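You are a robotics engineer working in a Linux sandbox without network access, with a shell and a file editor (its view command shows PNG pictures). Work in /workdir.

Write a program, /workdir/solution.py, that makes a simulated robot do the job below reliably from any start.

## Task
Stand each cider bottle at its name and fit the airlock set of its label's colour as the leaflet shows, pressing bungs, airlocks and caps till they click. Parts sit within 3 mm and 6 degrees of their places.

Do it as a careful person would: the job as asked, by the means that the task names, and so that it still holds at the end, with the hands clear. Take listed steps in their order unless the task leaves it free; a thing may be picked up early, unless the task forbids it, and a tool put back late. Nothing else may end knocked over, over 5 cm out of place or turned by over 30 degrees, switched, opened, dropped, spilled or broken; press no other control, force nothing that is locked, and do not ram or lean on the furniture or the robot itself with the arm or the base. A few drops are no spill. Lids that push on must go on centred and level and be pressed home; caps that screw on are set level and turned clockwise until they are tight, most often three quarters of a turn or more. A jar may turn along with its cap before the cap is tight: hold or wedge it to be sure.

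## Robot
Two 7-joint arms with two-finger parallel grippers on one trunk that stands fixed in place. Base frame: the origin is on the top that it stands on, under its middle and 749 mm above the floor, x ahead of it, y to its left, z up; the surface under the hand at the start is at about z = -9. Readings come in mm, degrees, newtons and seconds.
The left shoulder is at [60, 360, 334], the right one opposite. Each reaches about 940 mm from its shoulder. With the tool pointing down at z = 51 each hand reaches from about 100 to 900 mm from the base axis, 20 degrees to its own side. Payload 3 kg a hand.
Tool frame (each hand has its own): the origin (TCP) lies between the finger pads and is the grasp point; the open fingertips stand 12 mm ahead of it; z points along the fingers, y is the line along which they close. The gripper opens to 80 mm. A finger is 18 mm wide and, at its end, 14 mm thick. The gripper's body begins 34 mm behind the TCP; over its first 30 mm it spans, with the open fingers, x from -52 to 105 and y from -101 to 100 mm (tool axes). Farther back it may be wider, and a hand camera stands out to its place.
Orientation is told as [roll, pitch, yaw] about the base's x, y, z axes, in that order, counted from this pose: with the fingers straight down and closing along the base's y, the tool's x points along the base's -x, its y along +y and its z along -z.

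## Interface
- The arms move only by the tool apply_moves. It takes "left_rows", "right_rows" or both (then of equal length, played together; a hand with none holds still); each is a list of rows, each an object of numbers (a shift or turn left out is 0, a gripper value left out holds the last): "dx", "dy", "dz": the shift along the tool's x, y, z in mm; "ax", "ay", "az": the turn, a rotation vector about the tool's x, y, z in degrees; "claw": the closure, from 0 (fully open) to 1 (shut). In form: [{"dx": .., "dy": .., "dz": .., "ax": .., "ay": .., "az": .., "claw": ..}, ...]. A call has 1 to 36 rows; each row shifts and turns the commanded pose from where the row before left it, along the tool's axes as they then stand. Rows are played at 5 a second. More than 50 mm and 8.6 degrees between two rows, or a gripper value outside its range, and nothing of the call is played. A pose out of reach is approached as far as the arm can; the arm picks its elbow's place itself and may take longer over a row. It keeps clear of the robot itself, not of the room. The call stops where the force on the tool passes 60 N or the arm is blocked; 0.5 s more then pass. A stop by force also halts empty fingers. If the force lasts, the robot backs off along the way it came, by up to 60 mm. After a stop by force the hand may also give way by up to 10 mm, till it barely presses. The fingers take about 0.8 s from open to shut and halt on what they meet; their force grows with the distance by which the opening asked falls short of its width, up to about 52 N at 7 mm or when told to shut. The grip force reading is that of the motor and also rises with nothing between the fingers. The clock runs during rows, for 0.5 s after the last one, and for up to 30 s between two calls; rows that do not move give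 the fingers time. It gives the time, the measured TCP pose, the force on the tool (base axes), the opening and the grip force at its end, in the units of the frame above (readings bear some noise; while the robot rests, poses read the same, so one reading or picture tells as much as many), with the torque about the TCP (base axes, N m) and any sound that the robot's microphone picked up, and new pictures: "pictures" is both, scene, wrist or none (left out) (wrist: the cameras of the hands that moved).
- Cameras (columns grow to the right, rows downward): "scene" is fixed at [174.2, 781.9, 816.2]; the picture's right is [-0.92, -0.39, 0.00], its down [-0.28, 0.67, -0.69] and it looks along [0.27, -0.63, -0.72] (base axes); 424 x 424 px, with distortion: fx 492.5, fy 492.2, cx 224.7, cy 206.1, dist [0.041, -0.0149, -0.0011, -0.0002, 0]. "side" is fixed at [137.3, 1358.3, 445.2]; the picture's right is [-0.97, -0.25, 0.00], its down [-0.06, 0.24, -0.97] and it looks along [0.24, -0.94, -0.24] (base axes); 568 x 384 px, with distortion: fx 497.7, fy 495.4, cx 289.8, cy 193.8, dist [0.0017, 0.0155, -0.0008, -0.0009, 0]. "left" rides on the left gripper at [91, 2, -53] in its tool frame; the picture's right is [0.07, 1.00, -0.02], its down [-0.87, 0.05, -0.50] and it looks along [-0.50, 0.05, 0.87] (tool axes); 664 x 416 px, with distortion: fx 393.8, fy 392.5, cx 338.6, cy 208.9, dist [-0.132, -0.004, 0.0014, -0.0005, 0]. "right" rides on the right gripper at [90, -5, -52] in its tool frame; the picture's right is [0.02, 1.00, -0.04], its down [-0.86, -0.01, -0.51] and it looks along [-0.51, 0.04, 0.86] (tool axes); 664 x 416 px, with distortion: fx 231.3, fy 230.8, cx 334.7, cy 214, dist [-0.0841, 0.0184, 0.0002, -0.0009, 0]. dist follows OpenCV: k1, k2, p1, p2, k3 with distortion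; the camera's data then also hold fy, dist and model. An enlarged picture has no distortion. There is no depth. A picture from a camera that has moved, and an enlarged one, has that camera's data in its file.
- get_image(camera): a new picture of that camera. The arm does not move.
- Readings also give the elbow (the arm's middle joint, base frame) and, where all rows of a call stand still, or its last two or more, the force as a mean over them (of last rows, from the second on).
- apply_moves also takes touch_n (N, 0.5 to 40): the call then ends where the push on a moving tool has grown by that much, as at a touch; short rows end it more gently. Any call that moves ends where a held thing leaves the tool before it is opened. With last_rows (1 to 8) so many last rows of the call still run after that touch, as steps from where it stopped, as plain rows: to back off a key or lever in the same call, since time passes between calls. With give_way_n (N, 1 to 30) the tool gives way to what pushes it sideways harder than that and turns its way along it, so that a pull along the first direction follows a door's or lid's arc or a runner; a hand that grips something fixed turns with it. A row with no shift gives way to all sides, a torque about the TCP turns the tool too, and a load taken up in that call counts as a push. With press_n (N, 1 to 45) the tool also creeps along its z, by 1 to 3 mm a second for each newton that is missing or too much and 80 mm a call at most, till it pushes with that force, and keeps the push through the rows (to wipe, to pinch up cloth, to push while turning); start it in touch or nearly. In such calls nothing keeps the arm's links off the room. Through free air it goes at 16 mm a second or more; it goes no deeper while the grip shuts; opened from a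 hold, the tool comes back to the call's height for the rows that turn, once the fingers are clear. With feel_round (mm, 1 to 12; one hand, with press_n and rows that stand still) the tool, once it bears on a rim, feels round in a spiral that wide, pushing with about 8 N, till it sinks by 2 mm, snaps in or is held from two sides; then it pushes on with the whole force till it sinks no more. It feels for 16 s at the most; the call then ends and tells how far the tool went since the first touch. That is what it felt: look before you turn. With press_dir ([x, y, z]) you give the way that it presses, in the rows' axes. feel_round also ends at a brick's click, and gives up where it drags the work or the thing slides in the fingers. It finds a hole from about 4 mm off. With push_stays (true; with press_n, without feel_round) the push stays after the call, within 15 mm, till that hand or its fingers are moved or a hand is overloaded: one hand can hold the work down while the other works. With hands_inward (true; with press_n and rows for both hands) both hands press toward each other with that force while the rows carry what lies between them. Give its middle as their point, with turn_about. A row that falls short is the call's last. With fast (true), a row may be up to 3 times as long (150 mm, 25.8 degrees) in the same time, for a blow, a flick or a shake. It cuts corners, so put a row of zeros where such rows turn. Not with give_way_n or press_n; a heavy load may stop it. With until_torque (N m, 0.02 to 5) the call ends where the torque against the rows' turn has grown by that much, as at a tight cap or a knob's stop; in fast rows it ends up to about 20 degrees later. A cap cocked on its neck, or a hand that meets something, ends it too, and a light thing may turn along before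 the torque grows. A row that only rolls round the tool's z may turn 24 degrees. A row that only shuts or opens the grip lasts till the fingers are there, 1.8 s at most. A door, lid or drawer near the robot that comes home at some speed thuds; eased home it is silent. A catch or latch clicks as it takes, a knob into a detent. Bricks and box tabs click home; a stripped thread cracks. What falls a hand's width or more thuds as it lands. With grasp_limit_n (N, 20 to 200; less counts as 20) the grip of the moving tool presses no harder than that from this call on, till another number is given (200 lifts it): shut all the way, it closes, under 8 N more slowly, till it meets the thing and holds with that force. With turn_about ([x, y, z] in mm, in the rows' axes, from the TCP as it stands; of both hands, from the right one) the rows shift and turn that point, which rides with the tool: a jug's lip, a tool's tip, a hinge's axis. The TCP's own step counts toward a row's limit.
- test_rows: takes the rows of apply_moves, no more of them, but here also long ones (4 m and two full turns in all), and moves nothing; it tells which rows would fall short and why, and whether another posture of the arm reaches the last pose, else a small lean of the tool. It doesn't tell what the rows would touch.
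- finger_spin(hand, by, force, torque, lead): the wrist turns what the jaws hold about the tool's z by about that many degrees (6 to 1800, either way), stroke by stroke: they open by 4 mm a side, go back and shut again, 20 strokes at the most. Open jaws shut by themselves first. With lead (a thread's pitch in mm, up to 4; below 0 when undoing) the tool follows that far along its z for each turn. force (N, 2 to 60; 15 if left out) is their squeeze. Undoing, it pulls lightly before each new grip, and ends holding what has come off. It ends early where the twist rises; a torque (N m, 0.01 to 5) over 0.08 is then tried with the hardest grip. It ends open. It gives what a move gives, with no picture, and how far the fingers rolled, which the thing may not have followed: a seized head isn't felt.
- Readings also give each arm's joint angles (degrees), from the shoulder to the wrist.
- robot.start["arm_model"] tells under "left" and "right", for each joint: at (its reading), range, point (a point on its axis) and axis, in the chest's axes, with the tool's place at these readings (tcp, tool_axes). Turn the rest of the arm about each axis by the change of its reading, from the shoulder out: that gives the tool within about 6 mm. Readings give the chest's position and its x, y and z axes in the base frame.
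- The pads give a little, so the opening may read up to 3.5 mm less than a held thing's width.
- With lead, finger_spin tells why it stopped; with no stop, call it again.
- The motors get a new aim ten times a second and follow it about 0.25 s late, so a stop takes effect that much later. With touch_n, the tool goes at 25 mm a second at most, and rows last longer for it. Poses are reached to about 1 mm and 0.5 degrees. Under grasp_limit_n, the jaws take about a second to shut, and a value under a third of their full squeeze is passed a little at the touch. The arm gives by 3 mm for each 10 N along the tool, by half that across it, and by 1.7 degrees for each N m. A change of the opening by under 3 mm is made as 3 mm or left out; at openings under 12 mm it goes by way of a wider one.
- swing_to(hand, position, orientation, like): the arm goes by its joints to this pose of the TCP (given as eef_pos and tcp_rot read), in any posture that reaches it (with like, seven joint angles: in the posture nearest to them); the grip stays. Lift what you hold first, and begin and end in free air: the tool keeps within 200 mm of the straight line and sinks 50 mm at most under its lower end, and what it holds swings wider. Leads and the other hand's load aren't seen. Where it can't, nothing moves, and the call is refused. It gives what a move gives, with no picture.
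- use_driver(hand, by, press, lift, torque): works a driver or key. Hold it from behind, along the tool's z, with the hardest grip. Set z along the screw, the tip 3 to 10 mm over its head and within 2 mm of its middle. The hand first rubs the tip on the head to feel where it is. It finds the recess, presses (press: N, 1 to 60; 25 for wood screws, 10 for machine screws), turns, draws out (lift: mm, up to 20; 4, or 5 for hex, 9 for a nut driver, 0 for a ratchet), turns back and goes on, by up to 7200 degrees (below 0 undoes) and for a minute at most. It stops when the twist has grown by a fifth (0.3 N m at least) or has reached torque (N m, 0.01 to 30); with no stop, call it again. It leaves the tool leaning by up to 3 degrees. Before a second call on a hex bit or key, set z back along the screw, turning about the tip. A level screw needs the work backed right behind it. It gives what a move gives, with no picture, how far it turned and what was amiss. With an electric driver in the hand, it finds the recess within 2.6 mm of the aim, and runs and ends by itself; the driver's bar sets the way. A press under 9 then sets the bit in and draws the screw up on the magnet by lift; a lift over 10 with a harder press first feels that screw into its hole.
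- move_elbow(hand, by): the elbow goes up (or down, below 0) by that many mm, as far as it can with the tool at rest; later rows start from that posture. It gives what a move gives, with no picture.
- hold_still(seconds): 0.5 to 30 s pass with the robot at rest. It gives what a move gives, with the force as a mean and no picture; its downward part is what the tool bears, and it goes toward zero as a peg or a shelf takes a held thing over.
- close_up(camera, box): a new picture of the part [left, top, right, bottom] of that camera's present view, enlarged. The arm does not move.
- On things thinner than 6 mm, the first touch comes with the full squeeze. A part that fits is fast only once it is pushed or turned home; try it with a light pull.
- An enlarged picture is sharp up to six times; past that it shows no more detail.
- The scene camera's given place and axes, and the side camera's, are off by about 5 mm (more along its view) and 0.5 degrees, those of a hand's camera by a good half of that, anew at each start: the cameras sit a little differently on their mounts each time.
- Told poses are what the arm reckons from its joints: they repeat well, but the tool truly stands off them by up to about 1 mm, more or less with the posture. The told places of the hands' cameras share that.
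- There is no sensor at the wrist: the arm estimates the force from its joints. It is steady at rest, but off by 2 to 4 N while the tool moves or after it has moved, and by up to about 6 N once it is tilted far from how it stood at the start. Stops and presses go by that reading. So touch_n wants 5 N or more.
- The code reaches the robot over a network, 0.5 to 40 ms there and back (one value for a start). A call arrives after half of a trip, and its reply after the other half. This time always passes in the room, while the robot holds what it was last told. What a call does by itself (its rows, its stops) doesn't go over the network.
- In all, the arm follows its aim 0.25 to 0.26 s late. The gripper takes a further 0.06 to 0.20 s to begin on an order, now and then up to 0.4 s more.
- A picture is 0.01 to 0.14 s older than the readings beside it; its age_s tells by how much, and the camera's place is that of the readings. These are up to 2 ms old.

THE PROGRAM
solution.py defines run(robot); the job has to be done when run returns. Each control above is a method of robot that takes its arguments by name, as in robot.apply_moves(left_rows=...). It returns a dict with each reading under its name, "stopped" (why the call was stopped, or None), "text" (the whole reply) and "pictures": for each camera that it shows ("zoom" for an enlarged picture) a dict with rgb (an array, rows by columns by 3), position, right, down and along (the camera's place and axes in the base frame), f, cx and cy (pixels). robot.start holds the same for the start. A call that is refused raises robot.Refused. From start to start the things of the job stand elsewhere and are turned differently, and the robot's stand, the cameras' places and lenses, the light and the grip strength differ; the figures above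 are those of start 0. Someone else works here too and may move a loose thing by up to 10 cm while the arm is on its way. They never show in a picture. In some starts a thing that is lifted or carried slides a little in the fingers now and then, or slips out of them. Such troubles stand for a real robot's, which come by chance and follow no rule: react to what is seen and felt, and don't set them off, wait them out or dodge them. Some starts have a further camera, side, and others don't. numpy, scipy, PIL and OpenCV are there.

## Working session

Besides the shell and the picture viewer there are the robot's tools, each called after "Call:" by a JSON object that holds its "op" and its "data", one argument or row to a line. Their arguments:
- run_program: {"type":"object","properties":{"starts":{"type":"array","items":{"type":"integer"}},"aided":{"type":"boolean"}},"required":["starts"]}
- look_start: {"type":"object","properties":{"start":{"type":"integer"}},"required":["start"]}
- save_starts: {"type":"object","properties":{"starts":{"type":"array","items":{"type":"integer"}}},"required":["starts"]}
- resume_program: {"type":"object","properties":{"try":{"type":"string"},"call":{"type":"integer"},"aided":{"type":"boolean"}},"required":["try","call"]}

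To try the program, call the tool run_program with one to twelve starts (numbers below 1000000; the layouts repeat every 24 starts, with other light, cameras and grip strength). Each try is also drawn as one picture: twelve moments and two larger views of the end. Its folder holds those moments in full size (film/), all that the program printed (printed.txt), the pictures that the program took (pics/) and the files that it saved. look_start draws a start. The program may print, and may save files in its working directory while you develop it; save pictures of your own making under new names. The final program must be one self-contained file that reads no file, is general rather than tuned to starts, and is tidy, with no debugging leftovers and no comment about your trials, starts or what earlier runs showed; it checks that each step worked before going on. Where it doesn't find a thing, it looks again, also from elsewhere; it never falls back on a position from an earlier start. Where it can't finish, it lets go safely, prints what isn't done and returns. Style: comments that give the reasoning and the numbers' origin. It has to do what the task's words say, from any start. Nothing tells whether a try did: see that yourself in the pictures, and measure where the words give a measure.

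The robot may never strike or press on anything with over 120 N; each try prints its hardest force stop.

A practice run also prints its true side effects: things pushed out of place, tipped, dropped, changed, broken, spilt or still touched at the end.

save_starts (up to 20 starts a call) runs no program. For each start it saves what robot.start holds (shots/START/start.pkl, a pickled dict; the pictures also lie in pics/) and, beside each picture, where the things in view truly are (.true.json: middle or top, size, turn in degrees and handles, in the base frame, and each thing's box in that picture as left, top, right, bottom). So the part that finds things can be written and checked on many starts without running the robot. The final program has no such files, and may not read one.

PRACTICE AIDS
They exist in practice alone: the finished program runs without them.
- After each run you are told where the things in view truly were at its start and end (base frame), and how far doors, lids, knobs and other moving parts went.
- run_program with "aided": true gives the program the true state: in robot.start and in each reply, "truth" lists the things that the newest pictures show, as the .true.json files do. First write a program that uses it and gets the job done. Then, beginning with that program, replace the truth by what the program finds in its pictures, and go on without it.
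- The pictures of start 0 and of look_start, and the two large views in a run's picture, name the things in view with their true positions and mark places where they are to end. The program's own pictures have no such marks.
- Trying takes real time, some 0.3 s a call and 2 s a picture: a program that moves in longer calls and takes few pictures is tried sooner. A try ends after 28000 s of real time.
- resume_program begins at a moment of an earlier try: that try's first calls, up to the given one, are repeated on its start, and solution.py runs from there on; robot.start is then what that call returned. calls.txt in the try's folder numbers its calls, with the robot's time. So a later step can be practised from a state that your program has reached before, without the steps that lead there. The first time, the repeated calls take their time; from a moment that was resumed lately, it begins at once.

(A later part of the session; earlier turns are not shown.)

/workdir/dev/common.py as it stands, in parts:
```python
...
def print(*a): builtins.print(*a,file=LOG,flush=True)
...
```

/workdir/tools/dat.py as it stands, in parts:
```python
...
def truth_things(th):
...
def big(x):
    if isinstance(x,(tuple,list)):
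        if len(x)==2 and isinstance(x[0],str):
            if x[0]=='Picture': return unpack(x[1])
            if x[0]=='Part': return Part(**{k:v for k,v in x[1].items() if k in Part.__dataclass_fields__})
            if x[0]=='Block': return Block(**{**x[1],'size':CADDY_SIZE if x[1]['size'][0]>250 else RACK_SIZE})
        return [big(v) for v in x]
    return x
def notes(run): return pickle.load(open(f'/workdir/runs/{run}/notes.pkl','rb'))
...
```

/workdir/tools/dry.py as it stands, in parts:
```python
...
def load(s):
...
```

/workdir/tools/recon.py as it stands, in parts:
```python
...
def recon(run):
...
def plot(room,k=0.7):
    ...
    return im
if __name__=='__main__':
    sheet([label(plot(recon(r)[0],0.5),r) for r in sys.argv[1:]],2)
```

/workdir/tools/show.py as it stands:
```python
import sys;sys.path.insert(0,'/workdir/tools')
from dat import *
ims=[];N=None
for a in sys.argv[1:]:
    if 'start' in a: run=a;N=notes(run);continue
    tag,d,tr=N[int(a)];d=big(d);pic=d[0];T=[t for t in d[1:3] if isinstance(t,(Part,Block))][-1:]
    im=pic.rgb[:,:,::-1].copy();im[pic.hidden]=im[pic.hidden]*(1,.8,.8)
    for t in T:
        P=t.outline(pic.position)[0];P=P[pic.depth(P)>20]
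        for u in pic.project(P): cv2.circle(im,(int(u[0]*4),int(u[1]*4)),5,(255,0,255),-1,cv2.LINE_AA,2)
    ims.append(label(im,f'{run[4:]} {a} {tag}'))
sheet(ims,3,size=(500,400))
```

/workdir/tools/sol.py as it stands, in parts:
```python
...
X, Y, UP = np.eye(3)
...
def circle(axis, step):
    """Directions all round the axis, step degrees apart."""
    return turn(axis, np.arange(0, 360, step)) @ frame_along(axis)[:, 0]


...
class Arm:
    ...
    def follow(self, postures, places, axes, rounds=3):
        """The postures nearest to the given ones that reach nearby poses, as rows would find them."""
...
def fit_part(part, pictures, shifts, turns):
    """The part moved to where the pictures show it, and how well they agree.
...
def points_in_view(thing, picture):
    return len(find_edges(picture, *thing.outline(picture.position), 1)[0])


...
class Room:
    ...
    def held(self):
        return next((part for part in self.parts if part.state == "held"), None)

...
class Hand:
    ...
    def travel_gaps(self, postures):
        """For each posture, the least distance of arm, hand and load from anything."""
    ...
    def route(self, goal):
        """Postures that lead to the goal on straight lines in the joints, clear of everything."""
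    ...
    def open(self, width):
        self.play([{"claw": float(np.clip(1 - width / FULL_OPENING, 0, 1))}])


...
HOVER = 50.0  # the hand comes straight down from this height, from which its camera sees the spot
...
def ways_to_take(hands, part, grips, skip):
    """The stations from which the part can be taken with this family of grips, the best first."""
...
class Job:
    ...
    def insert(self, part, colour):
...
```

```bash
cd /workdir && cat tools/lg.sh; bash tools/lg.sh 035_start2046 | tail -52 | cut -c1-200; python3 tools/show.py 035_start2046 116 117 121 124 127 133
```

```text
#!/bin/bash
sed -e 's/np.float64(\([^)]*\))/\1/g; s/array(\(\[[^]]*\]\))/\1/g; s/  */ /g; s/\[ /[/g; s/\. / /g; s/\.\]/]/g; s/\.,/,/g; s/stopped in row/row/; s/ (\(left\|right\) hand):/:/' runs/$1/log.txt
#125 top touch [0.3 -0.3 -2.9] 
 946 apply l 1157.3 [172.4 226.6 230.7] F [-0.4 0.5 15.7] w 0.0 
 947 apply l 1158.0 [172.7 226.6 230.1] F [-2.9 -0.9 22.7] w 0.0 
 948 apply l 1158.7 [173.4 226 229.4] F [-5.1 2 33.1] w 0.0 
 949 apply l 1159.4 [173.5 225.8 229 ] F [-5 2.6 37.7] w 0.0 
 950 apply l 1160.1 [173.4 225.8 228.2] F [-6.3 2.3 44.4] w 0.0 
 951 apply l 1160.8 [173.3 226.1 227.8] F [-6.7 1.2 48 ] w 0.0 
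 952 apply l 1161.5 [173.4 225.6 227.5] F [-6.2 3 55.2] w 0.0 
 953 apply l 1162.8 [170.7 227 231.2] F [2.4 0.3 11 ] w 0.0 
 954 apply l 1163.5 [170.3 227.6 231.9] F [0.9 -1 6.4] w 0.0 
 955 apply l 1165.1 [169.3 227.7 280.2] F [0.7 1.2 0.6] w 0.0 
Setback with the red cap: the red cap did not click.
 957 apply l 1166.8 [169.4 227.5 284.2] F [0.5 0.9 1.7] w 0.0 
 958 apply l 1167.7 [169.5 227.4 284.1] F [0.5 0.8 1.9] w 0.0 
 963 apply l 1175.7 [196 205.6 316.5] F [-0.9 0.5 -1.1] w 0.0 
#126 measure red cap [8.4 -0.7 -0 ] 0 0.38 | err [13.1 -111.6 195.1] prior [4.7 -110.8 195.1] tilt 99
 966 apply l 1178.0 [171.3 224.9 284.5] F [0.3 -0.3 -0.1] w 0.0 
#127 measure red cap [-2.6 -4.3 0 ] 0 0.47 | err [2.1 -115.2 195.1] prior [4.7 -110.8 195.1] tilt 99
 970 apply l 1181.2 [179.5 168.3 357.8] F [-1.7 0.1 0 ] w 0.0 
 973 apply l 1185.6 [167.9 221.3 248.3] F [0.2 0.5 1.1] w 0.0 
 974 apply l 1187.8 [169.2 221.3 232.3] F [-1.2 0.5 2.2] w 0.0 row 7: TOUCH 
#128 top touch [0.5 -0.2 -2.3] 
 975 apply l 1188.5 [169.5 220.8 231.9] F [-2.5 1.4 12.2] w 0.0 
 976 apply l 1189.2 [169.7 220.6 231.7] F [-3.9 0.9 20.6] w 0.0 
 977 apply l 1189.9 [169.9 220 231.7] F [-4.3 2.5 32.7] w 0.0 
 978 apply l 1190.6 [169.8 220.1 231.6] F [-3.1 1.9 37.5] w 0.0 
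 979 apply l 1191.3 [170 219.9 231.5] F [-4.5 2.6 45.9] w 0.0 
 980 apply l 1192.0 [170.2 219.6 231.4] F [-5 2.9 53.4] w 0.0 
 981 apply l 1193.2 [168.3 222.2 232.4] F [2.1 -1.2 2.9] w 0.0 
 982 apply l 1194.7 [168 222.6 282.3] F [0.3 0.4 -1.4] w 0.0 
Setback with the red cap: the red cap did not click.
 984 apply l 1196.6 [168 222.5 282.2] F [0.4 0.4 -1.2] w 0.0 
#129 measure red cap [-0.3 -0.6 0.3] 0 0.39 | err [2.8 -115.7 196.5] prior [3.1 -115.2 196.1] tilt 99
#130 measure red cap [-0.9 -0.7 0.1] 0 0.4 | err [2.3 -115.9 196.3] prior [3.1 -115.2 196.1] tilt 99
#131 measure red cap [5.9 3.2 -0.1] 0 0.29 | err [8 -112 196] prior [2.1 -115.2 196.1] tilt 99
Setback with the red cap: the red cap is not at its seat.
#132 search red cap 0 0.94 [171.8 353.4 5.1] [0 0 1] 
#133 examine red cap 2 0.97 [164.5 338.1 17.2] [-0.2 -1 -0.2] 
Setback with the red cap: no hand can get at the red cap and bring it to its place.
Setback with the red cap: no hand can get at the red cap and bring it to its place.
Setback with the red cap: no hand can get at the red cap and bring it to its place.
Setback with the red cap: no hand can get at the red cap and bring it to its place.
Setback with the red cap: no hand can get at the red cap and bring it to its place.
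Setback with the red cap: no hand can get at the red cap and bring it to its place.
Setback with the red cap: no hand can get at the red cap and bring it to its place.
Setback with the red cap: no hand can get at the red cap and bring it to its place.
Setback with the red cap: no hand can get at the red cap and bring it to its place.
Setback with the red cap: no hand can get at the red cap and bring it to its place.
Apple: done.
Pear: done.
Cherry: not done: cap.
cpu 87.458434031Traceback (most recent call last):
  File "/workdir/tools/show.py", line 7, in <module>
    im=pic.rgb[:,:,::-1].copy();im[pic.hidden]=im[pic.hidden]*(1,.8,.8)
       ^^^^^^^
AttributeError: 'list' object has no attribute 'rgb'
```

View /workdir/view/a.png

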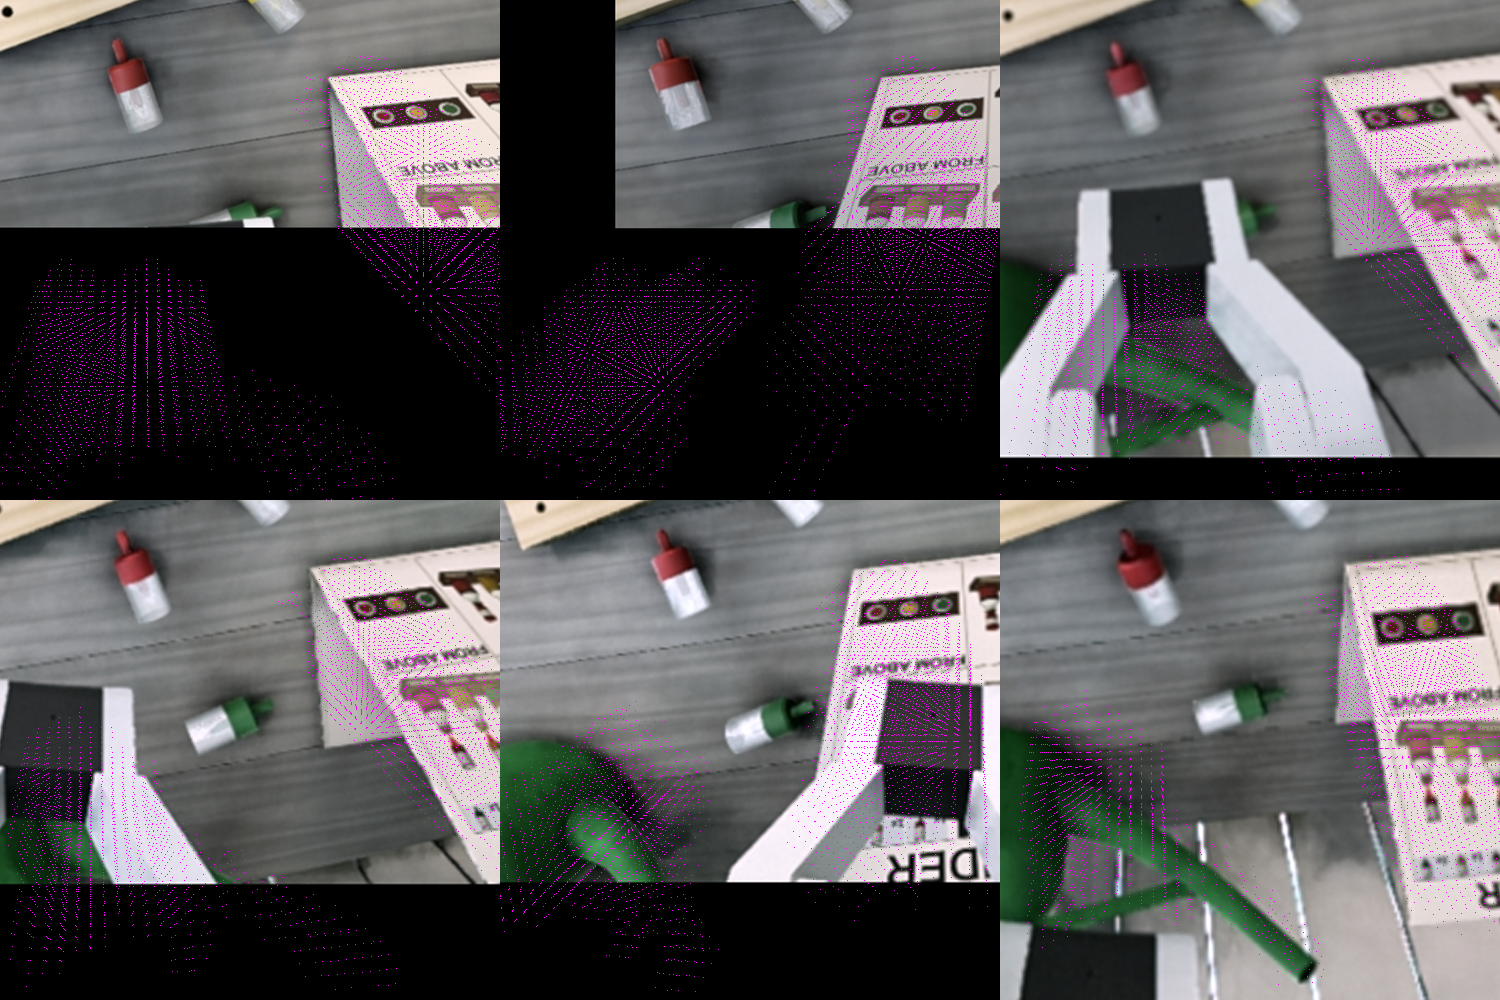

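```bash
cd /workdir && python3 tools/show.py 035_start2046 116 117 121 124 127 123 && bash tools/lg.sh 035_start2046 | sed -n '/^#114/,/^#123/p' | cut -c1-200
```

```text
#114 plan red cap left 10.3 -35 None 
 875 apply l 1068.5 [269.7 723.2 463.7] F [-1.4 -0.6 -1.1] w 48.4 
 885 apply l 1080.3 [375.6 -67.3 103.5] F [-2.1 0.6 -0.5] w 48.4 
#115 measure red cap [0.1 0.7 0 ] 0 1.0 | err [-0.1 0.4 0.2] prior [-0.2 -0.2 0.1] tilt 0
 888 apply l 1082.6 [357.1 -84 67.2] F [0.8 1.2 1.5] w 48.4 
 889 apply l 1083.3 [356.1 -82.7 67.1] F [0.3 0.9 1.3] w 48.4 
 890 apply l 1085.8 [356.2 -83.3 16.8] F [-1.4 1.3 2.5] w 48.4 
 891 apply l 1087.1 [356.2 -83.3 16.8] F [-1.6 1.4 3 ] w 36.3 
 892 apply l 1088.6 [356 -83.7 67.3] F [-0.6 1 0.8] w 36.3 
#116 load red cap [0.5 0.6 0.4] 0.3 0.98 | err [0.4 0.3 -0.5] prior [0.5 -0.6 -0.4] tilt -0
 901 apply l 1097.2 [195.6 212.7 313.7] F [-2 -0.6 -1.6] w 36.3 
#117 measure red airlock [6.9 -2.1 -0 ] 0 0.75 | err [6.8 -2.9 0.6] prior [-0.2 -0.8 0.6] tilt 0
 904 apply l 1099.5 [177.3 229.9 276.2] F [0.1 0 1.2] w 36.3 
 905 apply l 1101.4 [182.6 226.6 241.2] F [-2.1 -1.2 0.2] w 36.3 
 906 apply l 1102.8 [182.7 225.5 234 ] F [-1 0 -0.4] w 36.3 row 4: TOUCH 
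#118 touch [-0.5 -0.6 7.5] 
 907 apply l 1106.3 [184.4 224.2 228.2] F [-0.4 -0.1 0.9] w 36.3 row 5: it sank and bears again, or is held from two sides t: 1106.3
left_eef_pos: [184.4, 224.2, 228.2]
left_tcp_rot: [-0.3, 35.3, -40.4]
left_force: [-0.4, -0.1, 0.9]
left_mean force: [-1.65, -0.64, 7.28]
left_wrist_torque: [-0.27, 0.26, 0.01]
left_width: 36.3
left_grip_force: 17.7
left_joint angles: [29.5, -35.6, 16.2, 165.8, 9.4, 84.5, -4.4]
left_elbow: [-55.0, 398.9, 636.9]
right_eef_pos: [270.3, -723.6, 463.3]
right_tcp_rot: [0.1, -0.2, -59.9]
right
#119 FELT [1.2 -1.9 1.7] 
 908 apply l 1107.2 [184.4 224.2 228.1] F [-0.4 0.2 -0.2] w 48.4 thud 
 909 apply l 1108.8 [183.7 224.5 278 ] F [-1.1 -0.2 -0.5] w 48.4 
#120 done red cap - 
 910 apply l 1111.5 [183.6 224.4 278.2] F [-0.6 0 -0.3] w 0.0 
#121 measure red cap [-6.3 -2.3 -0.8] 0 0.46 | err [9.5 -112.1 195 ] prior [15.8 -109.9 195.8] tilt 99
 916 apply l 1120.7 [176.2 224.6 248.8] F [1.2 1.4 0.6] w 0.0 
 917 apply l 1122.9 [177.1 224.4 232 ] F [0.7 -0.9 3.8] w 0.0 row 7: TOUCH 
#122 top touch [0 -0.1 -2.5] 
 918 apply l 1123.6 [177.2 224.2 231.4] F [-0.2 0 9.8] w 0.0 
 919 apply l 1124.4 [177.7 223.9 230.1] F [-3 -0.6 21.5] w 0.0 
 920 apply l 1125.1 [177.7 223.7 229.2] F [-2.9 0.9 28.4] w 0.0 
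 921 apply l 1125.8 [178 223 228.7] F [-3.3 2 32.7] w 0.0 
 922 apply l 1126.5 [177.7 223.3 228.2] F [-2.6 1.9 40.1] w 0.0 
 923 apply l 1127.2 [178 223.2 227.9] F [-3 2 44] w 0.0 
 924 apply l 1128.0 [177.9 223.3 227.5] F [-4.3 1.6 51.3] w 0.0 
 925 apply l 1129.1 [176.3 224.3 231 ] F [0.9 0.3 9.4] w 0.0 
 926 apply l 1130.6 [175.2 225.9 277.7] F [-1.1 0 -1.6] w 0.0 
 927 apply l 1131.3 [175.8 224.2 281.6] F [-0.9 0.6 -0.9] w 0.0 
Setback with the red cap: the red cap did not click.
 929 apply l 1133.0 [175.8 224.3 285.1] F [-1.2 0 -0.6] w 0.0 
 930 apply l 1133.9 [175.8 224.3 284.9] F [-1 -0.1 -0.6] w 0.0 
#123 measure red cap [1.3 6.5 -1.2] 0 0.43 | err [11.8 -105.7 193.8] prior [10.5 -112.1 195 ] tilt 99
```

View /workdir/view/a.png

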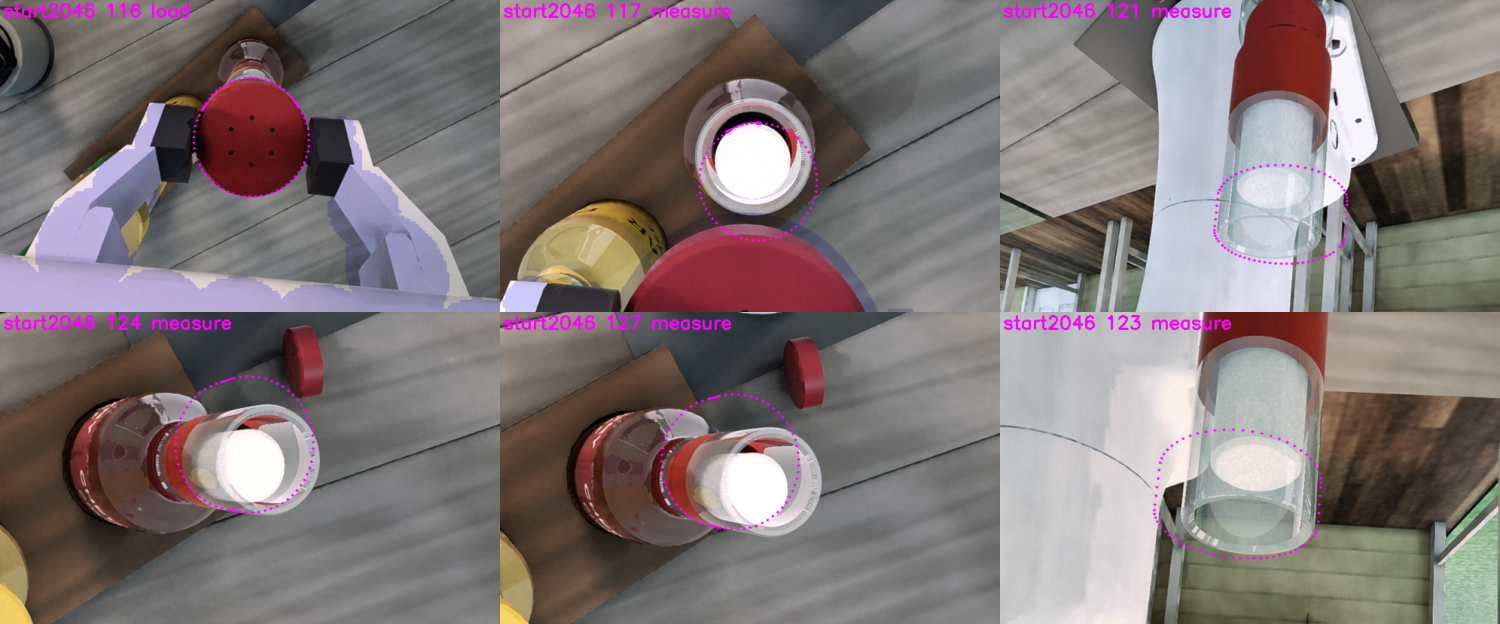

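```bash
cd /workdir && cat tools/dat.py && cat src/35_things.py && cat dev/log.py | head -120 && ls runs | sed 's/_start.*//' | sort | uniq -c | tail -12
```

```text
import sys,pickle,time;sys.path.insert(0,'/workdir/tools')
from sol import *
def unpack(d):
    d=dict(d);d['rgb']=cv2.imdecode(d['rgb'],1);d['hidden']=cv2.imdecode(d['hidden'],0)>0;return Picture(**d)
COL={'apple':'green','pear':'yellow','cherry':'red'}
def truth_things(th):
    parts=[];caddy=None;other=[]
    C=[t for t in th if 'caddy' in t['name']][0];s=C['size'][0]/300
    caddy=Block(CADDY_SIZE,np.array(C['centre'])+16*s*UP,C['yaw'],s)
    for t in th:
        n=t['name'];w=n.split()
        if n.endswith('cider bottle'): kind,col='bottle',COL[w[0]]
        elif w[-1] in('bung','cap','airlock'): kind,col=w[-1],w[0]
        elif w[-1]=='bell': kind,col='bell','white'
        else:
            if 'caddy' not in n: other.append(t)
            continue
        ax=turn(UP,t['yaw'])@turn(Y,-t.get('tilt',0))@UP
        p=Part(kind,col,np.zeros(3),ax,s,'loose');p.foot=np.array(t['centre'])-ax*p.length/2;parts.append(p)
    return caddy,parts,other
def hmap(P,cell=5):
    H=np.full((1100//cell,1700//cell),-99.)
    i=((1000-P[:,0])/cell).astype(int);j=((850-P[:,1])/cell).astype(int);k=(i>=0)&(i<H.shape[0])&(j>=0)&(j<H.shape[1])&(P[:,2]>-60)
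    np.maximum.at(H,(i[k],j[k]),P[k,2]);im=cv2.applyColorMap(np.clip((H+30)/400*255,0,255).astype(np.uint8),cv2.COLORMAP_TURBO);im[H<-90]=0;return im
def draw(pic,things,k=1,col=(255,0,255),im=None,**kw):
    if im is None: im=cv2.resize(pic.rgb[:,:,::-1],None,fx=k,fy=k,interpolation=cv2.INTER_CUBIC if k>1 else cv2.INTER_AREA)
    for t in things:
        P=t.outline(pic.position,**kw)[0];P=P[pic.depth(P)>20]
        for u in (pic.project(P)+.5)*k-.5:
            if 0<=u[0]<im.shape[1]-1 and 0<=u[1]<im.shape[0]-1: im[int(round(u[1])),int(round(u[0]))]=col
    return im
def sheet(ims,n,out='view/a.png',size=None):
    if size: ims=[cv2.resize(i,None,fx=min(size[0]/i.shape[1],size[1]/i.shape[0]),fy=min(size[0]/i.shape[1],size[1]/i.shape[0]),interpolation=cv2.INTER_AREA) for i in ims]
    h=max(i.shape[0] for i in ims);w=max(i.shape[1] for i in ims);R=(len(ims)+n-1)//n
    M=np.zeros((R*h,n*w,3),np.uint8)
    for i,im in enumerate(ims): M[i//n*h:i//n*h+im.shape[0],i%n*w:i%n*w+im.shape[1]]=im
    cv2.imwrite(out,M)
def big(x):
    if isinstance(x,(tuple,list)):
        if len(x)==2 and isinstance(x[0],str):
            if x[0]=='Picture': return unpack(x[1])
            if x[0]=='Part': return Part(**{k:v for k,v in x[1].items() if k in Part.__dataclass_fields__})
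            if x[0]=='Block': return Block(**{**x[1],'size':CADDY_SIZE if x[1]['size'][0]>250 else RACK_SIZE})
        return [big(v) for v in x]
    return x
def notes(run): return pickle.load(open(f'/workdir/runs/{run}/notes.pkl','rb'))
def label(im,t): im=np.ascontiguousarray(im);cv2.putText(im,t,(4,22),0,0.8,(255,0,255),2);return im
np.set_printoptions(precision=2,suppress=True,linewidth=200)
def handed(V): return [v if isinstance(v,Picture) else replace(v[1],hand=v[0]) for v in V]

# ---------------------------------------------------------------------------------------------
# The things of the job
# ---------------------------------------------------------------------------------------------

# Sizes were measured in enlarged pictures and are those that go with a caddy 300 mm long. The whole
# kit is larger or smaller by one factor, which is found from the caddy.
# Outlines of the turned parts: (radius, height) from the foot's rim to the top's rim.
PROFILES = {
    "bottle": np.array([(27, 0), (30.5, 5), (30.9, 34), (30.9, 82), (30.5, 92), (29, 102), (25, 110), (16, 123),
                        (14.6, 129), (14.6, 143), (15.8, 144.5), (15.8, 149), (15, 150)]),
    "bung": np.array([(8.5, 0), (10.1, 9), (10.1, 13.99), (14, 14), (14, 25), (13, 26)]),
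    "airlock": np.array([(3.3, 0), (4.4, 5), (4.4, 21.29), (12.9, 21.3), (16.5, 24.7), (16.5, 45.6), (16.5, 83.3)]),
    "bell": np.array([(10.5, 0), (11.4, 1), (11.4, 33), (10.4, 34)]),
    "cap": np.array([(19.8, 0), (19.8, 11), (18.8, 12)]),
}
PAINTED = {"bottle": 102, "airlock": 45.6}  # clear above this height
LABEL = (38, 84.5)  # the heights of its edges
BORDERS = {"bottle": LABEL, "airlock": (PAINTED["airlock"],)}  # heights at which the colour changes
SUNK = {"bottle": 24, "bung": 14, "airlock": 21.3, "bell": 49.5, "cap": 9}  # its foot under its support's top
COVERED = {**SUNK, "bell": 12, "cap": 0}  # how much of it cannot be seen then


@dataclass(eq=False)
class Part:
    kind: str
    colour: str
    foot: np.ndarray  # the middle of its lower end
    axis: np.ndarray
    scale: float
    state: str = "missing"  # or loose, held, fitted
    home: bool = False  # it has clicked, or has been seen at its seat
    attempts: int = 0
    squash: tuple = (0.0, 0.0, 0.0)  # in a grip: along the jaws, by the share of its width that it has lost

    def __str__(self):
        return f"{self.colour} {self.kind}"

    @property
    def paint(self):
        return "cider" if self.kind == "bottle" else self.colour

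    @property
    def length(self):
        return PROFILES[self.kind][-1, 1] * self.scale

    @property
    def radius(self):
        return PROFILES[self.kind][:, 0].max() * self.scale

    @property
    def middle(self):
        return self.foot + self.axis * self.length / 2

    @property
    def top(self):
        return self.foot + self.axis * self.length

    @property
    def core_height(self):
        """Of the middle of its coloured body, by which it is found."""
        return {"airlock": 33 * self.scale, "bottle": 55 * self.scale}.get(self.kind, self.length / 2)

    @property
    def core(self):
        return self.foot + self.axis * self.core_height

    @property
    def lying(self):
        return abs(self.axis[2]) < 0.7

    @property
    def flipped(self):
        return replace(self, foot=self.top, axis=-self.axis)

    def radius_at(self, height):
        radii, heights = PROFILES[self.kind].T * self.scale
        return np.interp(height, heights, radii, left=0, right=0)

    def carried(self, place, axes):
        """The same part, so far told in a frame that has this place and these axes."""
        return replace(self, foot=place + axes @ self.foot, axis=axes @ self.axis, squash=axes @ self.squash)

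    def turned(self, rotation, pivot):
        return self.carried(pivot - rotation @ pivot, rotation)

    def seen_from(self, place, axes):
        return self.carried(-axes.T @ place, axes.T)

    def solids(self):
        """A stack of cylinders that holds the part."""
        radii, heights = PROFILES[self.kind].T * self.scale
        steps = (0, *{"bottle": (6, 7), "bung": (2,), "airlock": (2,)}.get(self.kind, ()), len(radii) - 1)
        return [Cylinder(self.foot + self.axis * heights[a], self.axis, radii[a:b + 1].max(), heights[b] - heights[a])
                for a, b in zip(steps, steps[1:])]

    def spheres(self):
        """Small spheres just under the part's surface."""
        heights = np.linspace(2, self.length - 2, int(self.length / 18) + 2)
        ring = circle(self.axis, 60)
        centres = self.foot + heights[:, None, None] * self.axis + (self.radius_at(heights) - 2)[:, None, None] * ring
        return centres.reshape(-1, 3), np.full(centres.size // 3, 3.0)

    def surroundings(self, margin):
        """Corners of a box round the part, to aim a close-up by."""
        signs = np.array([(x, y, z) for x in (-1, 1) for y in (-1, 1) for z in (-1, 1)])
        half = np.array([self.radius, self.radius, self.length / 2]) + margin
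        return self.middle + (signs * half) @ frame_along(self.axis).T

    def take_along(self, other, points):
        """Where points of this part get to when it is moved to the other one's place."""
        rotation = Rotation.from_rotvec(np.cross(self.axis, other.axis)).as_matrix()
        return other.foot + (points - self.foot) @ rotation.T * other.scale / self.scale

    def outline(self, eye, painted=False):
        """Points on the part's silhouette as seen from the eye, and its outward normals there."""
        profile = PROFILES[self.kind]
        profile = (profile[profile[:, 1] <= PAINTED.get(self.kind, np.inf)] if painted else profile) * self.scale
        frame = frame_along(self.axis)
        eye = (eye - self.foot) @ frame
        spacing = self.radius / 10
        sides = np.diff(np.vstack([(0, 0), profile, (0, profile[-1, 1])]), axis=0)
        normals = unit(sides[:, ::-1] * (1, -1))

        def revolve(radial, height, angle):
            return np.column_stack(np.broadcast_arrays(radial * np.cos(angle), radial * np.sin(angle), height))

        points, tangents, outward = [], [], []
        for i, (radius, height) in enumerate(profile):
            # A rim is on the silhouette where just one of its two faces looks at the eye.
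            angle = np.linspace(0, 2 * np.pi, int(2 * np.pi * radius / spacing) + 1, endpoint=False)
            rim, below, above = (revolve(*v, angle) for v in ((radius, height), normals[i], normals[i + 1]))
            on = (np.sum(below * (eye - rim), -1) > 0) != (np.sum(above * (eye - rim), -1) > 0)
            on &= sides[i, 0] * sides[i + 1, 1] > sides[i, 1] * sides[i + 1, 0]
            points += [rim[on]]
            tangents += [revolve(1, 0, angle[on] + np.pi / 2)]
            outward += [(below + above)[on]]
            # A cone is on it along the two lines where the view grazes it.
            across, up = normals[i + 1]
            cosine = (across * radius + up * (height - eye[2])) / max(across * np.hypot(*eye[:2]), 1e-9)
            count = int(np.linalg.norm(sides[i + 1]) / spacing)
            if abs(cosine) < 1 and count:
                line = profile[i] + (np.arange(count)[:, None] + 0.5) / count * sides[i + 1]
                for angle in np.arctan2(eye[1], eye[0]) + np.array([-1, 1]) * np.arccos(cosine):
                    points += [revolve(*line.T, angle)]
                    tangents += [revolve(*sides[i + 1], np.full(count, angle))]
                    outward += [revolve(across, up, np.full(count, angle))]
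        points, tangents, outward = map(np.vstack, (points, tangents, outward))
        sight = unit(eye - points)
        normals = unit(np.cross(tangents, sight))
        normals *= np.sign(np.sum(normals * outward, -1))[:, None]
        # Keep those whose line of sight, moved out a little, misses the rest of the part.
        ray = (points + 0.5 * normals)[:, None] + np.linspace(-3, 3, 61)[:, None] * self.radius * sight[:, None]
        free = (np.hypot(ray[..., 0], ray[..., 1]) >= np.interp(ray[..., 2], *profile.T[::-1], left=0, right=0)).all(1)
        free &= (self.state != "fitted") | (points[:, 2] > COVERED[self.kind] * self.scale - 0.5)
        points, normals = points[free], normals[free]
        for height in () if painted else BORDERS.get(self.kind, ()):
            angle = np.radians(np.arange(0, 360, 6))
            border = revolve(self.radius, height * self.scale, angle)
            facing = np.sum(revolve(1, 0, angle) * (eye - border), -1) > 0
            points = np.vstack([points, border[facing]])
            normals = np.vstack([normals, unit(np.cross(revolve(1, 0, angle + np.pi / 2), eye - border))[facing]])
        points = points @ frame.T
        return self.foot + points - np.outer(points @ self.squash, unit(self.squash)), normals @ frame.T


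CADDY_SIZE = np.array([300.0, 100.0, 32.0])
RACK_SIZE = np.array([200.0, 60.0, 30.0])  # the wooden holder that airlocks may stand in
WELL_PITCH, WELL_RADIUS, RACK_PITCH = 100.0, 32.3, 66.0


@dataclass(eq=False)
class Block:
    """The caddy or the airlocks' rack."""
    size: np.ndarray
    top: np.ndarray  # the middle of its upper face
    yaw: float
    scale: float

    @property
    def axes(self):
        return turn(UP, self.yaw)

    def at(self, local):
        return self.top + np.asarray(local, float) @ self.axes.T * self.scale

    def solids(self):
        return [Box(self.at((0, 0, -self.size[2] / 2)), self.axes, self.size * self.scale / 2)]

    def take_along(self, other, points):
        return other.at((points - self.top) @ self.axes / self.scale)

    def outline(self, eye):
        """Points and normals on the upper face's edges that stand against the table, and on the wells' rims."""
        points, normals = [np.zeros((0, 3))], [np.zeros((0, 3))]
        for normal in (X, -X, Y, -Y):
            middle, along = normal * self.size / 2, np.cross(UP, normal) * self.size / 2
            if (eye - self.at(middle)) @ self.axes @ normal < 0:
                line = middle + np.linspace(-0.92, 0.92, int(np.linalg.norm(along) / 2))[:, None] * along
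                points += [line]
                normals += [np.tile(normal, (len(line), 1))]
        if self.size is CADDY_SIZE:
            ring = circle(UP, 8)
            points += [well * WELL_PITCH * X + WELL_RADIUS * ring for well in (-1, 0, 1)]
            normals += [ring] * 3
        points, normals = self.at(np.vstack(points)), np.vstack(normals) @ self.axes.T
        return points, unit(np.cross(np.cross(UP, normals), eye - points))

NOTES=[];CALLS=[];STATE={'n':0,'truth':[]}
def small(x):
    if isinstance(x,Picture): return ('Picture',pack(x))
    if isinstance(x,Part): return ('Part',dict(x.__dict__))
    if isinstance(x,Block): return ('Block',dict(x.__dict__))
    if isinstance(x,(tuple,list)): return [small(v) for v in x]
    return x
def note(tag,data,*text):
    extra=''
    if tag in('measure','load') and STATE['truth']:
        p=data[2];c=[q for q in truth_parts(STATE['truth'],p.scale) if str(q)==str(p)]
        if c:
            q=min(c,key=lambda q:np.linalg.norm(q.middle-p.middle));extra=f'| err {p.middle-q.middle} prior {data[1].middle-q.middle} tilt {angle_between(q.axis,UP)-angle_between(data[1].axis,UP):.0f}'
    print(f'#{len(NOTES)}',tag,*text,extra);NOTES.append((tag,small(data),STATE['truth']))
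class Spy:
    def __init__(s,robot): s._r=robot;s.start=robot.start;s.Refused=robot.Refused
    def __getattr__(s,c):
        def f(**k):
            t0=time.process_time()
            try: r=getattr(s._r,c)(**k);STATE['n']+=1
            except s.Refused as e:
                print('  REFUSED',STATE['n'],c,str(e)[:60],np.round(k.get('position',0)));raise
            if 'truth' in r: STATE['truth']=r['truth']
            CALLS.append((STATE['n'],c,k,{a:b for a,b in r.items() if a not in('pictures','text','truth')},t0-STATE.get('cpu',t0)));STATE['cpu']=time.process_time()
            if c=='apply_moves' or r.get('stopped') or r.get('heard'):
                h=k.get('hand') or ('left' if 'left_rows' in k else 'right')
                st=(r.get('stopped') or '').replace('; the commanded pose is now the measured one','').replace('the force on the tool changed by as much as was asked','TOUCH').split('; the commanded')[0]
                print('   ',STATE['n'],c[:5],h[0],r['t'],np.array(r[h+'_eef_pos']),'F',np.array(r[h+'_force']),'w',r[h+'_width'],st,r.get('heard',''),r['text'][:400] if 'feel_round' in k else '')
            return r
        return f
_survey=survey
def survey(hands):
    points,views=_survey(hands);note('survey',(points[::2].astype(np.float16),views));return points,views
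_run=run
def run(robot):
    STATE['truth']=robot.start.get('truth',[]);note('start',None)
    try: _run(Spy(robot))
    finally: pickle.dump(CALLS,open('calls.pkl','wb'));pickle.dump(NOTES,open('notes.pkl','wb'));print('cpu',time.process_time())
      1 024
      1 025
      1 026
      1 027
      1 028
      1 029
      8 030
      8 031
      6 032
     12 033
     12 034
     12 035
```

```bash
cd /workdir && cat > tools/fits.py <<'EOF'
import sys;sys.path.insert(0,'/workdir/tools')
import os;os.environ['OMP_NUM_THREADS']='1';os.environ['OPENBLAS_NUM_THREADS']='1'
from dat import *
import glob
from multiprocessing import Pool
def one(run):
    out=[]
    try: N=notes(run)
    except Exception as e: return out
    for i,(tag,d,tr) in enumerate(N):
        if tag!='measure' or not tr: continue
        try:
            pic,part,pose=big(d);_,parts,_=truth_things(tr if any('caddy' in t['name'] for t in tr) else tr+[t for t in N[0][2] if 'caddy' in t['name']])
        except Exception as e: continue
        c=[q for q in parts if str(q)==str(part)]
        if not c: continue
        q=min(c,key=lambda q:np.linalg.norm(q.middle-part.middle))
        starts=[part]+[replace(part,foot=part.foot+s) for s in 7*circle(UP,60)]
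        F=[]
        for s in starts:
            p,a=fit_part(s,[pic],np.diag([3,3,.4]),5*UP[None])
            F.append((a,points_in_view(p,pic),np.linalg.norm((p.middle-q.middle)),np.linalg.norm(p.middle-part.middle)))
        out.append((run,i,part.kind,part.state,np.linalg.norm(part.middle-q.middle),np.array(F)))
    return out
if __name__=='__main__':
    runs=[os.path.basename(r) for p in sys.argv[1:] for r in sorted(glob.glob(f'runs/{p}_*'))]
    with Pool(2) as P: R=sum(P.map(one,runs,1),[])
    pickle.dump(R,open('data/fits.pkl','wb'));print(len(R))
EOF
time python3 tools/fits.py 030 031 032 034 035
```

```text
1949
real	2m8.745s
user	4m9.306s
sys	0m1.035s
```

```bash
cd /workdir && cat > /tmp/ev.py <<'EOF'
import pickle,numpy as np
np.set_printoptions(precision=2,suppress=True,linewidth=200)
R=pickle.load(open('data/fits.pkl','rb'))
first=np.array([1,0,0,0,0,0,0])
rules={'evid':lambda F:np.argmax((F[:,0]-.3+.08*first)*F[:,1]),
 'agree':lambda F:np.argmax(F[:,0]+.08*first),
 'evid_cap':lambda F:np.argmax((F[:,0]-.3+.08*first)*np.minimum(F[:,1],F[0,1])),
 'evid_cap15':lambda F:np.argmax((F[:,0]-.3+.15*first)*np.minimum(F[:,1],F[0,1])),
 'first':lambda F:0}
for n,r in rules.items():
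    bad=[(x[0][:3]+x[0][9:],x[1],x[2],x[3],round(x[4],1),x[5][r(x[5])].round(2).tolist()) for x in R if x[4]<15 and x[5][r(x[5]),2]>3.8]
    print(n,len(bad));[print('   ',b) for b in bad]
x=[x for x in R if x[0]=='035_start2046' and x[1]==117][0];print(x[5])
for k in ('bottle','bung','airlock','bell','cap'):
  for st in ('loose','fitted'):
    a=np.array([x[5][0,0] for x in R if x[2]==k and x[3]==st and x[4]<5]);pr=np.array([x[4] for x in R if x[2]==k and x[3]==st and x[4]<15])
    f=[round(x[5][:,0].max(),2) for x in R if x[2]==k and x[3]==st and x[4]>15]
    print(k,st,len(a),np.sort(a)[:5],np.percentile(a,[5,50]),'prior',np.percentile(pr,[50,99,100]),'absent',f)
EOF
python3 /tmp/ev.py
```

```text
evid 3
    ('03219', 45, 'bung', 'loose', np.float64(13.6), [0.22, 90.0, 21.18, 7.58])
    ('0342033', 62, 'bung', 'fitted', np.float64(1.8), [0.29, 77.0, 6.01, 5.4])
    ('0352046', 117, 'airlock', 'fitted', np.float64(1.0), [0.75, 120.0, 7.38, 7.25])
agree 2
    ('03219', 45, 'bung', 'loose', np.float64(13.6), [0.22, 90.0, 21.18, 7.58])
    ('0342033', 62, 'bung', 'fitted', np.float64(1.8), [0.29, 77.0, 6.01, 5.4])
evid_cap 2
    ('03219', 45, 'bung', 'loose', np.float64(13.6), [0.22, 90.0, 21.18, 7.58])
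    ('0342033', 62, 'bung', 'fitted', np.float64(1.8), [0.29, 77.0, 6.01, 5.4])
evid_cap15 1
    ('03219', 45, 'bung', 'loose', np.float64(13.6), [0.09, 89.0, 15.83, 4.87])
first 6
    ('03019', 67, 'airlock', 'loose', np.float64(6.0), [0.28, 179.0, 5.26, 1.59])
    ('03117', 32, 'bottle', 'loose', np.float64(9.2), [0.36, 189.0, 6.53, 2.8])
    ('03219', 45, 'bung', 'loose', np.float64(13.6), [0.09, 89.0, 15.83, 4.87])
    ('0322', 85, 'airlock', 'loose', np.float64(8.0), [0.39, 179.0, 6.74, 2.53])
    ('0342033', 90, 'airlock', 'loose', np.float64(9.9), [0.22, 181.0, 9.37, 1.1])
    ('0352033', 81, 'airlock', 'loose', np.float64(8.7), [0.3, 181.0, 8.04, 2.95])
[[  1.    55.     0.93   1.05]
 [  0.73 120.     7.47   7.34]
 [  0.26  54.     3.58   4.1 ]
 [  0.52  63.     3.16   3.62]
 [  0.4   63.     4.02   4.04]
 [  0.31  49.     6.57   5.81]
 [  0.75 120.     7.38   7.25]]
bottle loose 168 [0.55 0.58 0.59 0.61 0.62] [0.67 0.83] prior [1.38 2.96 9.24] absent [np.float64(0.25), np.float64(0.39), np.float64(0.27), np.float64(0.29)]
bottle fitted 256 [0.56 0.6  0.61 0.63 0.65] [0.72 0.85] prior [0.95 2.54 3.34] absent []
bung loose 142 [0.64 0.7  0.78 0.92 0.93] [0.93 0.98] prior [ 1.01  2.79 13.61] absent [np.float64(0.07), np.float64(0.28)]
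bung fitted 252 [0.19 0.2  0.55 0.89 0.95] [0.98 1.  ] prior [1.67 2.63 2.66] absent []
airlock loose 171 [0.63 0.72 0.75 0.77 0.78] [0.81 0.93] prior [1.45 8.15 9.92] absent [np.float64(0.16), np.float64(0.05), np.float64(0.11), np.float64(0.12), np.float64(0.12), np.float64(0.26), np.float64(0.19), np.float64(0.17), np.float64(0.08), np.float64(0.09), np.float64(0.11), np.float64(0.05)]
airlock fitted 328 [0.46 0.52 0.53 0.53 0.54] [0.59 0.84] prior [1.14 2.75 2.82] absent []
bell loose 136 [0.87 0.94 0.95 0.96 0.96] [0.97 1.  ] prior [1.01 2.24 3.18] absent []
bell fitted 125 [0.47 0.56 0.58 0.62 0.64] [0.66 0.96] prior [1.48 2.66 2.78] absent []
cap loose 191 [0.45 0.48 0.59 0.63 0.68] [0.72 0.99] prior [1.1  3.52 6.47] absent [np.float64(0.1), np.float64(0.1), np.float64(0.15), np.float64(0.21), np.float64(0.0), np.float64(0.04), np.float64(0.12), np.float64(0.01), np.float64(0.08), np.float64(0.36), np.float64(0.14), np.float64(0.01), np.float64(0.07), np.float64(0.21), np.float64(0.13), np.float64(0.1), np.float64(0.04), np.float64(0.08), np.float64(0.08), np.float64(0.29), np.float64(0.29), np.float64(0.21), np.float64(0.11), np.float64(0.04), np.float64(0.07), np.float64(0.2), np.float64(0.01), np.float64(0.19), np.float64(0.3), np.float64(0.14), np.float64(0.24), np.float64(0.21), np.float64(0.01), np.float64(0.21), np.float64(0.08), np.float64(0.17), np.float64(0.12), np.float64(0.33), np.float64(0.15), np.float64(0.12), np.float64(0.11), np.float64(0.27), np.float64(0.07), np.float64(0.12)]
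cap fitted 96 [0.95 0.95 0.95 0.97 0.97] [0.97 1.  ] prior [1.81 2.82 2.9 ] absent [np.float64(0.46), np.float64(0.43), np.float64(0.48), np.float64(0.38), np.float64(0.47), np.float64(0.43), np.float64(0.4), np.float64(0.29)]
```

```bash
cd /workdir && bash tools/lg.sh 035_start2034 | grep -n -E "plan|Setback|done" | sed -n '12,40p' | cut -c1-170; cat tools/loadset.py; python3 - <<'EOF'
import pickle
R=pickle.load(open('data/fits.pkl','rb'))
print([(x[0],x[1],x[2],x[3],round(x[5][0,0],2),x[5][0,1]) for x in R if x[4]<5 and ((x[2] in('bung','cap') and x[5][0,0]<.66) or x[5][0,0]<.53)])
EOF
```

```text
151:#49 done green bung - 
169:#52 plan red airlock right 9.4 62 None 
183:#57 done red airlock - 
204:#60 plan yellow airlock right 8.3 90 [408.6 0 14.6] 
216:#63 plan yellow airlock left 8.3 49 None 
232:#68 done yellow airlock - 
251:#71 plan green airlock right 9.3 -75 [448.6 0 14.6] 
253:Setback with the green airlock: there is no clear way for the arm.
254:#72 plan green airlock right 13.1 -75 [448.6 0 14.6] 
256:Setback with the green airlock: there is no clear way for the arm.
257:#73 plan green airlock right 19.1 -75 [448.6 0 14.6] 
259:Setback with the green airlock: there is no clear way for the arm.
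260:#74 plan green airlock right 25.1 -75 [448.6 0 14.6] 
262:Setback with the green airlock: there is no clear way for the arm.
263:#75 plan green airlock right 31.1 -75 [448.6 0 14.6] 
265:Setback with the green airlock: there is no clear way for the arm.
266:#76 plan green airlock right 37.1 -75 [448.6 0 14.6] 
278:#79 plan green airlock right 10.9 62 None 
292:#84 done green airlock - 
307:#87 plan white bell right 7.6 27 None 
322:#93 done white bell home 
323:#94 plan white bell left 0.7 0 None 
338:#100 done white bell home 
339:#101 plan white bell left 0.5 0 None 
354:#107 done white bell home 
355:#108 plan yellow cap right 5.7 -20 None 
369:#113 done yellow cap home 
370:#114 plan green cap right 6.9 -27 None 
384:#119 done green cap home 
import sys,glob,os;sys.path.insert(0,'/workdir/tools')
from dat import *
S=[];rng=np.random.default_rng(0)
for d in sorted(glob.glob('runs/02[3-9]*')+glob.glob('runs/0[3-9]*')):
    try: N=notes(os.path.basename(d))
    except Exception: continue
    wrong=False
    for i,(t,x,tr) in enumerate(N):
        if t=='plan': wrong=False
        if t!='load' or len(x)<6: continue
        ex,po=big(x[1]),big(x[2])
        c=[q for q in tr if (q['name'].split()[-1]==ex.kind) and (ex.kind=='bell' or COL.get(q['name'].split()[0],q['name'].split()[0])==ex.colour)]
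        if not c or wrong: continue
        q=min(c,key=lambda q:np.linalg.norm(q['centre']-ex.middle))
        dev=lambda p:max(np.linalg.norm(q['centre']-p.middle),abs(q['tilt']-angle_between(p.axis,UP)))
        wrong=dev(po)>20
        if dev(ex)>3 or dev(po)>3 or rng.random()<.2: S.append((d[5:],i,x,q))
pickle.dump(S,open('data/loads.pkl','wb'));print(len(S))
[('030_start19', 121, 'cap', 'loose', np.float64(0.48), np.float64(73.0)), ('030_start19', 142, 'cap', 'loose', np.float64(0.45), np.float64(72.0)), ('030_start19', 163, 'cap', 'loose', np.float64(0.59), np.float64(72.0)), ('032_start5', 145, 'cap', 'loose', np.float64(0.63), np.float64(73.0)), ('034_start1021', 102, 'airlock', 'fitted', np.float64(0.52), np.float64(157.0)), ('034_start2033', 62, 'bung', 'fitted', np.float64(0.19), np.float64(62.0)), ('034_start2033', 64, 'bung', 'fitted', np.float64(0.2), np.float64(59.0)), ('034_start2033', 67, 'bung', 'fitted', np.float64(0.55), np.float64(77.0)), ('034_start2035', 60, 'airlock', 'fitted', np.float64(0.46), np.float64(158.0)), ('035_start1021', 81, 'airlock', 'fitted', np.float64(0.53), np.float64(157.0)), ('035_start1021', 95, 'bell', 'fitted', np.float64(0.47), np.float64(72.0)), ('035_start2058', 45, 'bung', 'loose', np.float64(0.64), np.float64(77.0))]
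```

```bash
cd /workdir && cat tools/recon.py; python3 tools/loadset.py
```

```text
import sys;sys.path.insert(0,'/workdir/tools')
from dat import *
class Rb: pass
def recon(run):
    N=notes(run);r=Rb();r.start=pickle.load(open('shots/0/start.pkl','rb'))
    d={t:(x,tr) for t,x,tr in N[::-1]}
    points,views=big(d['survey'][0]);points=points.astype(float);caddy,errors,near=big(d['calibrated'][0])
    room=Room();room.map_table(points);room.caddy=caddy;room.table=caddy.at(-CADDY_SIZE*UP)[2]
    views=[p.corrected(errors[p.hand]) for p in handed(views)]
    room.rack,ag=find_block(room,views,RACK_SIZE,caddy.scale)
    room.parts=big(d['found'][0]);room.map_clutter(points)
    L=Hand('left',r,room);R=Hand('right',r,room);L.other=R;R.other=L;L.posture=L.parked;R.posture=R.parked
    return room,L,R,views,N
def plot(room,k=0.7):
    H=int(900*k);W=int(1500*k);im=np.full((H,W,3),230,np.uint8);f=lambda p:(int((750-p[1])*k),int((850-p[0])*k))
    h=(room.clutter==0).sum(2)*10
    for i,j in zip(*np.nonzero(h)):
        p=room.LOW[:2]+np.array([i,j])*10;cv2.rectangle(im,f(p),f(p+10),[int(v) for v in cv2.applyColorMap(np.uint8([[min(255,h[i,j]*.7)]]),cv2.COLORMAP_TURBO)[0,0]],-1)
    for b in(room.caddy,room.rack): cv2.polylines(im,[np.array([f(b.at(b.size*(x,y,0)/2)) for x,y in((1,1),(1,-1),(-1,-1),(-1,1))])],True,(0,60,120),2)
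    for y in(360,-360): cv2.circle(im,f((60,y)),int(92*k),(0,0,0),1)
    C={'red':(0,0,255),'green':(0,160,0),'yellow':(0,190,220),'white':(120,120,120)}
    for p in room.parts:
        for t in np.linspace(0.5,p.length-.5,12): cv2.circle(im,f(p.foot+t*p.axis),int(p.radius_at(t)*k),C[p.colour],-1)
    return im
if __name__=='__main__':
    sheet([label(plot(recon(r)[0],0.5),r) for r in sys.argv[1:]],2)
247
```

```bash
cd /workdir && cat > /tmp/r.py <<'EOF'
import sys;sys.path.insert(0,'/workdir/tools')
from recon import *
run='035_start2034'
room,L,R,views,N=recon(run)
_,parts,_=truth_things(N[71][2]);print([str(p) for p in parts])
old={str(p):p for p in room.parts}
have={str(p) for p in parts}
room.parts=parts+[p for p in room.parts if str(p) not in have]
part=[p for p in room.parts if str(p)=='green airlock'][0];print(part.middle,part.axis)
for trim in (0,5,10,15):
    room.trim=trim
    W=ways_to_take([L,R],part,table_grips,[])
    print(trim,[(round(w.cost,1),w.hand.name,w.held.axis.round(1)) for w in W])
    for w in W[:2]:
        h=w.hand;h.opening=w.opening
        ps=[w.posture[None]]
        for k in range(1,16): ps.append(h.arm.follow(ps[-1],w.place+(HOVER+20*k)*UP,w.axes))
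        ps=np.vstack(ps);print(' up',h.travel_gaps(ps).round(0),w.posture.round(0))
        ps=[w.posture[None]]
        for k in range(1,16): ps.append(h.arm.follow(ps[-1],w.place+HOVER*UP-20*k*X,w.axes))
        ps=np.vstack(ps);print(' back',h.travel_gaps(ps).round(0))
        ok=0;t=time.time()
        for i in range(5):
            try: h.route(w.posture);ok+=1
            except Trouble as e: pass
        print(' ok',ok,time.time()-t)
cv2.imwrite('view/a.png',plot(room))
EOF
python3 /tmp/r.py
```

```text
['green bottle', 'white bell', 'yellow bottle', 'white bell', 'red bottle', 'white bell', 'green bung', 'green airlock', 'green cap', 'yellow bung', 'yellow airlock', 'yellow cap', 'red bung', 'red airlock', 'red cap']
[ 729. -361.   15.] [0.95 0.33 0.  ]
0 []
5 []
10 [(np.float64(10.5), 'right', array([-1. ,  0. ,  0.3]))]
 up [ 6.  5.  7.  7.  8. 10. 19. 22. 34. 37. 40. 40. 40. 40. 40. 40.] [-17.  40.  14. 104.  28.  34. -45.]
 back [ 6. 13. 20. 32. 40. 40. 40. 40. 40. 40. 37. 27. 27. 32. 35. 17.]
 ok 5 0.39566564559936523
15 [(np.float64(8.2), 'right', array([-1. ,  0. ,  0.3])), (np.float64(12.6), 'right', array([0.7, 0. , 0.7]))]
 up [10. 10. 10. 10. 11. 15. 24. 27. 39. 40. 40. 40. 40. 40. 40. 40.] [-17.  40.  14. 104.  28.  34. -45.]
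 back [10. 17. 25. 37. 40. 40. 40. 40. 40. 40. 37. 27. 27. 32. 35. 17.]
 ok 5 1.108525276184082
 up [ 5.  5.  5. 13. 22. 28. 37. 37. 37. 40. 40. 40. 40. 40. 40. 40.] [ -41.   53.   32.  116.  -43.  -17. -177.]
 back [  5.  18.  26.  38.  40.  37.  24.  13.   5.   2.   4.  10.  20.   6. -10. -25.]
 ok 5 0.050385475158691406
```

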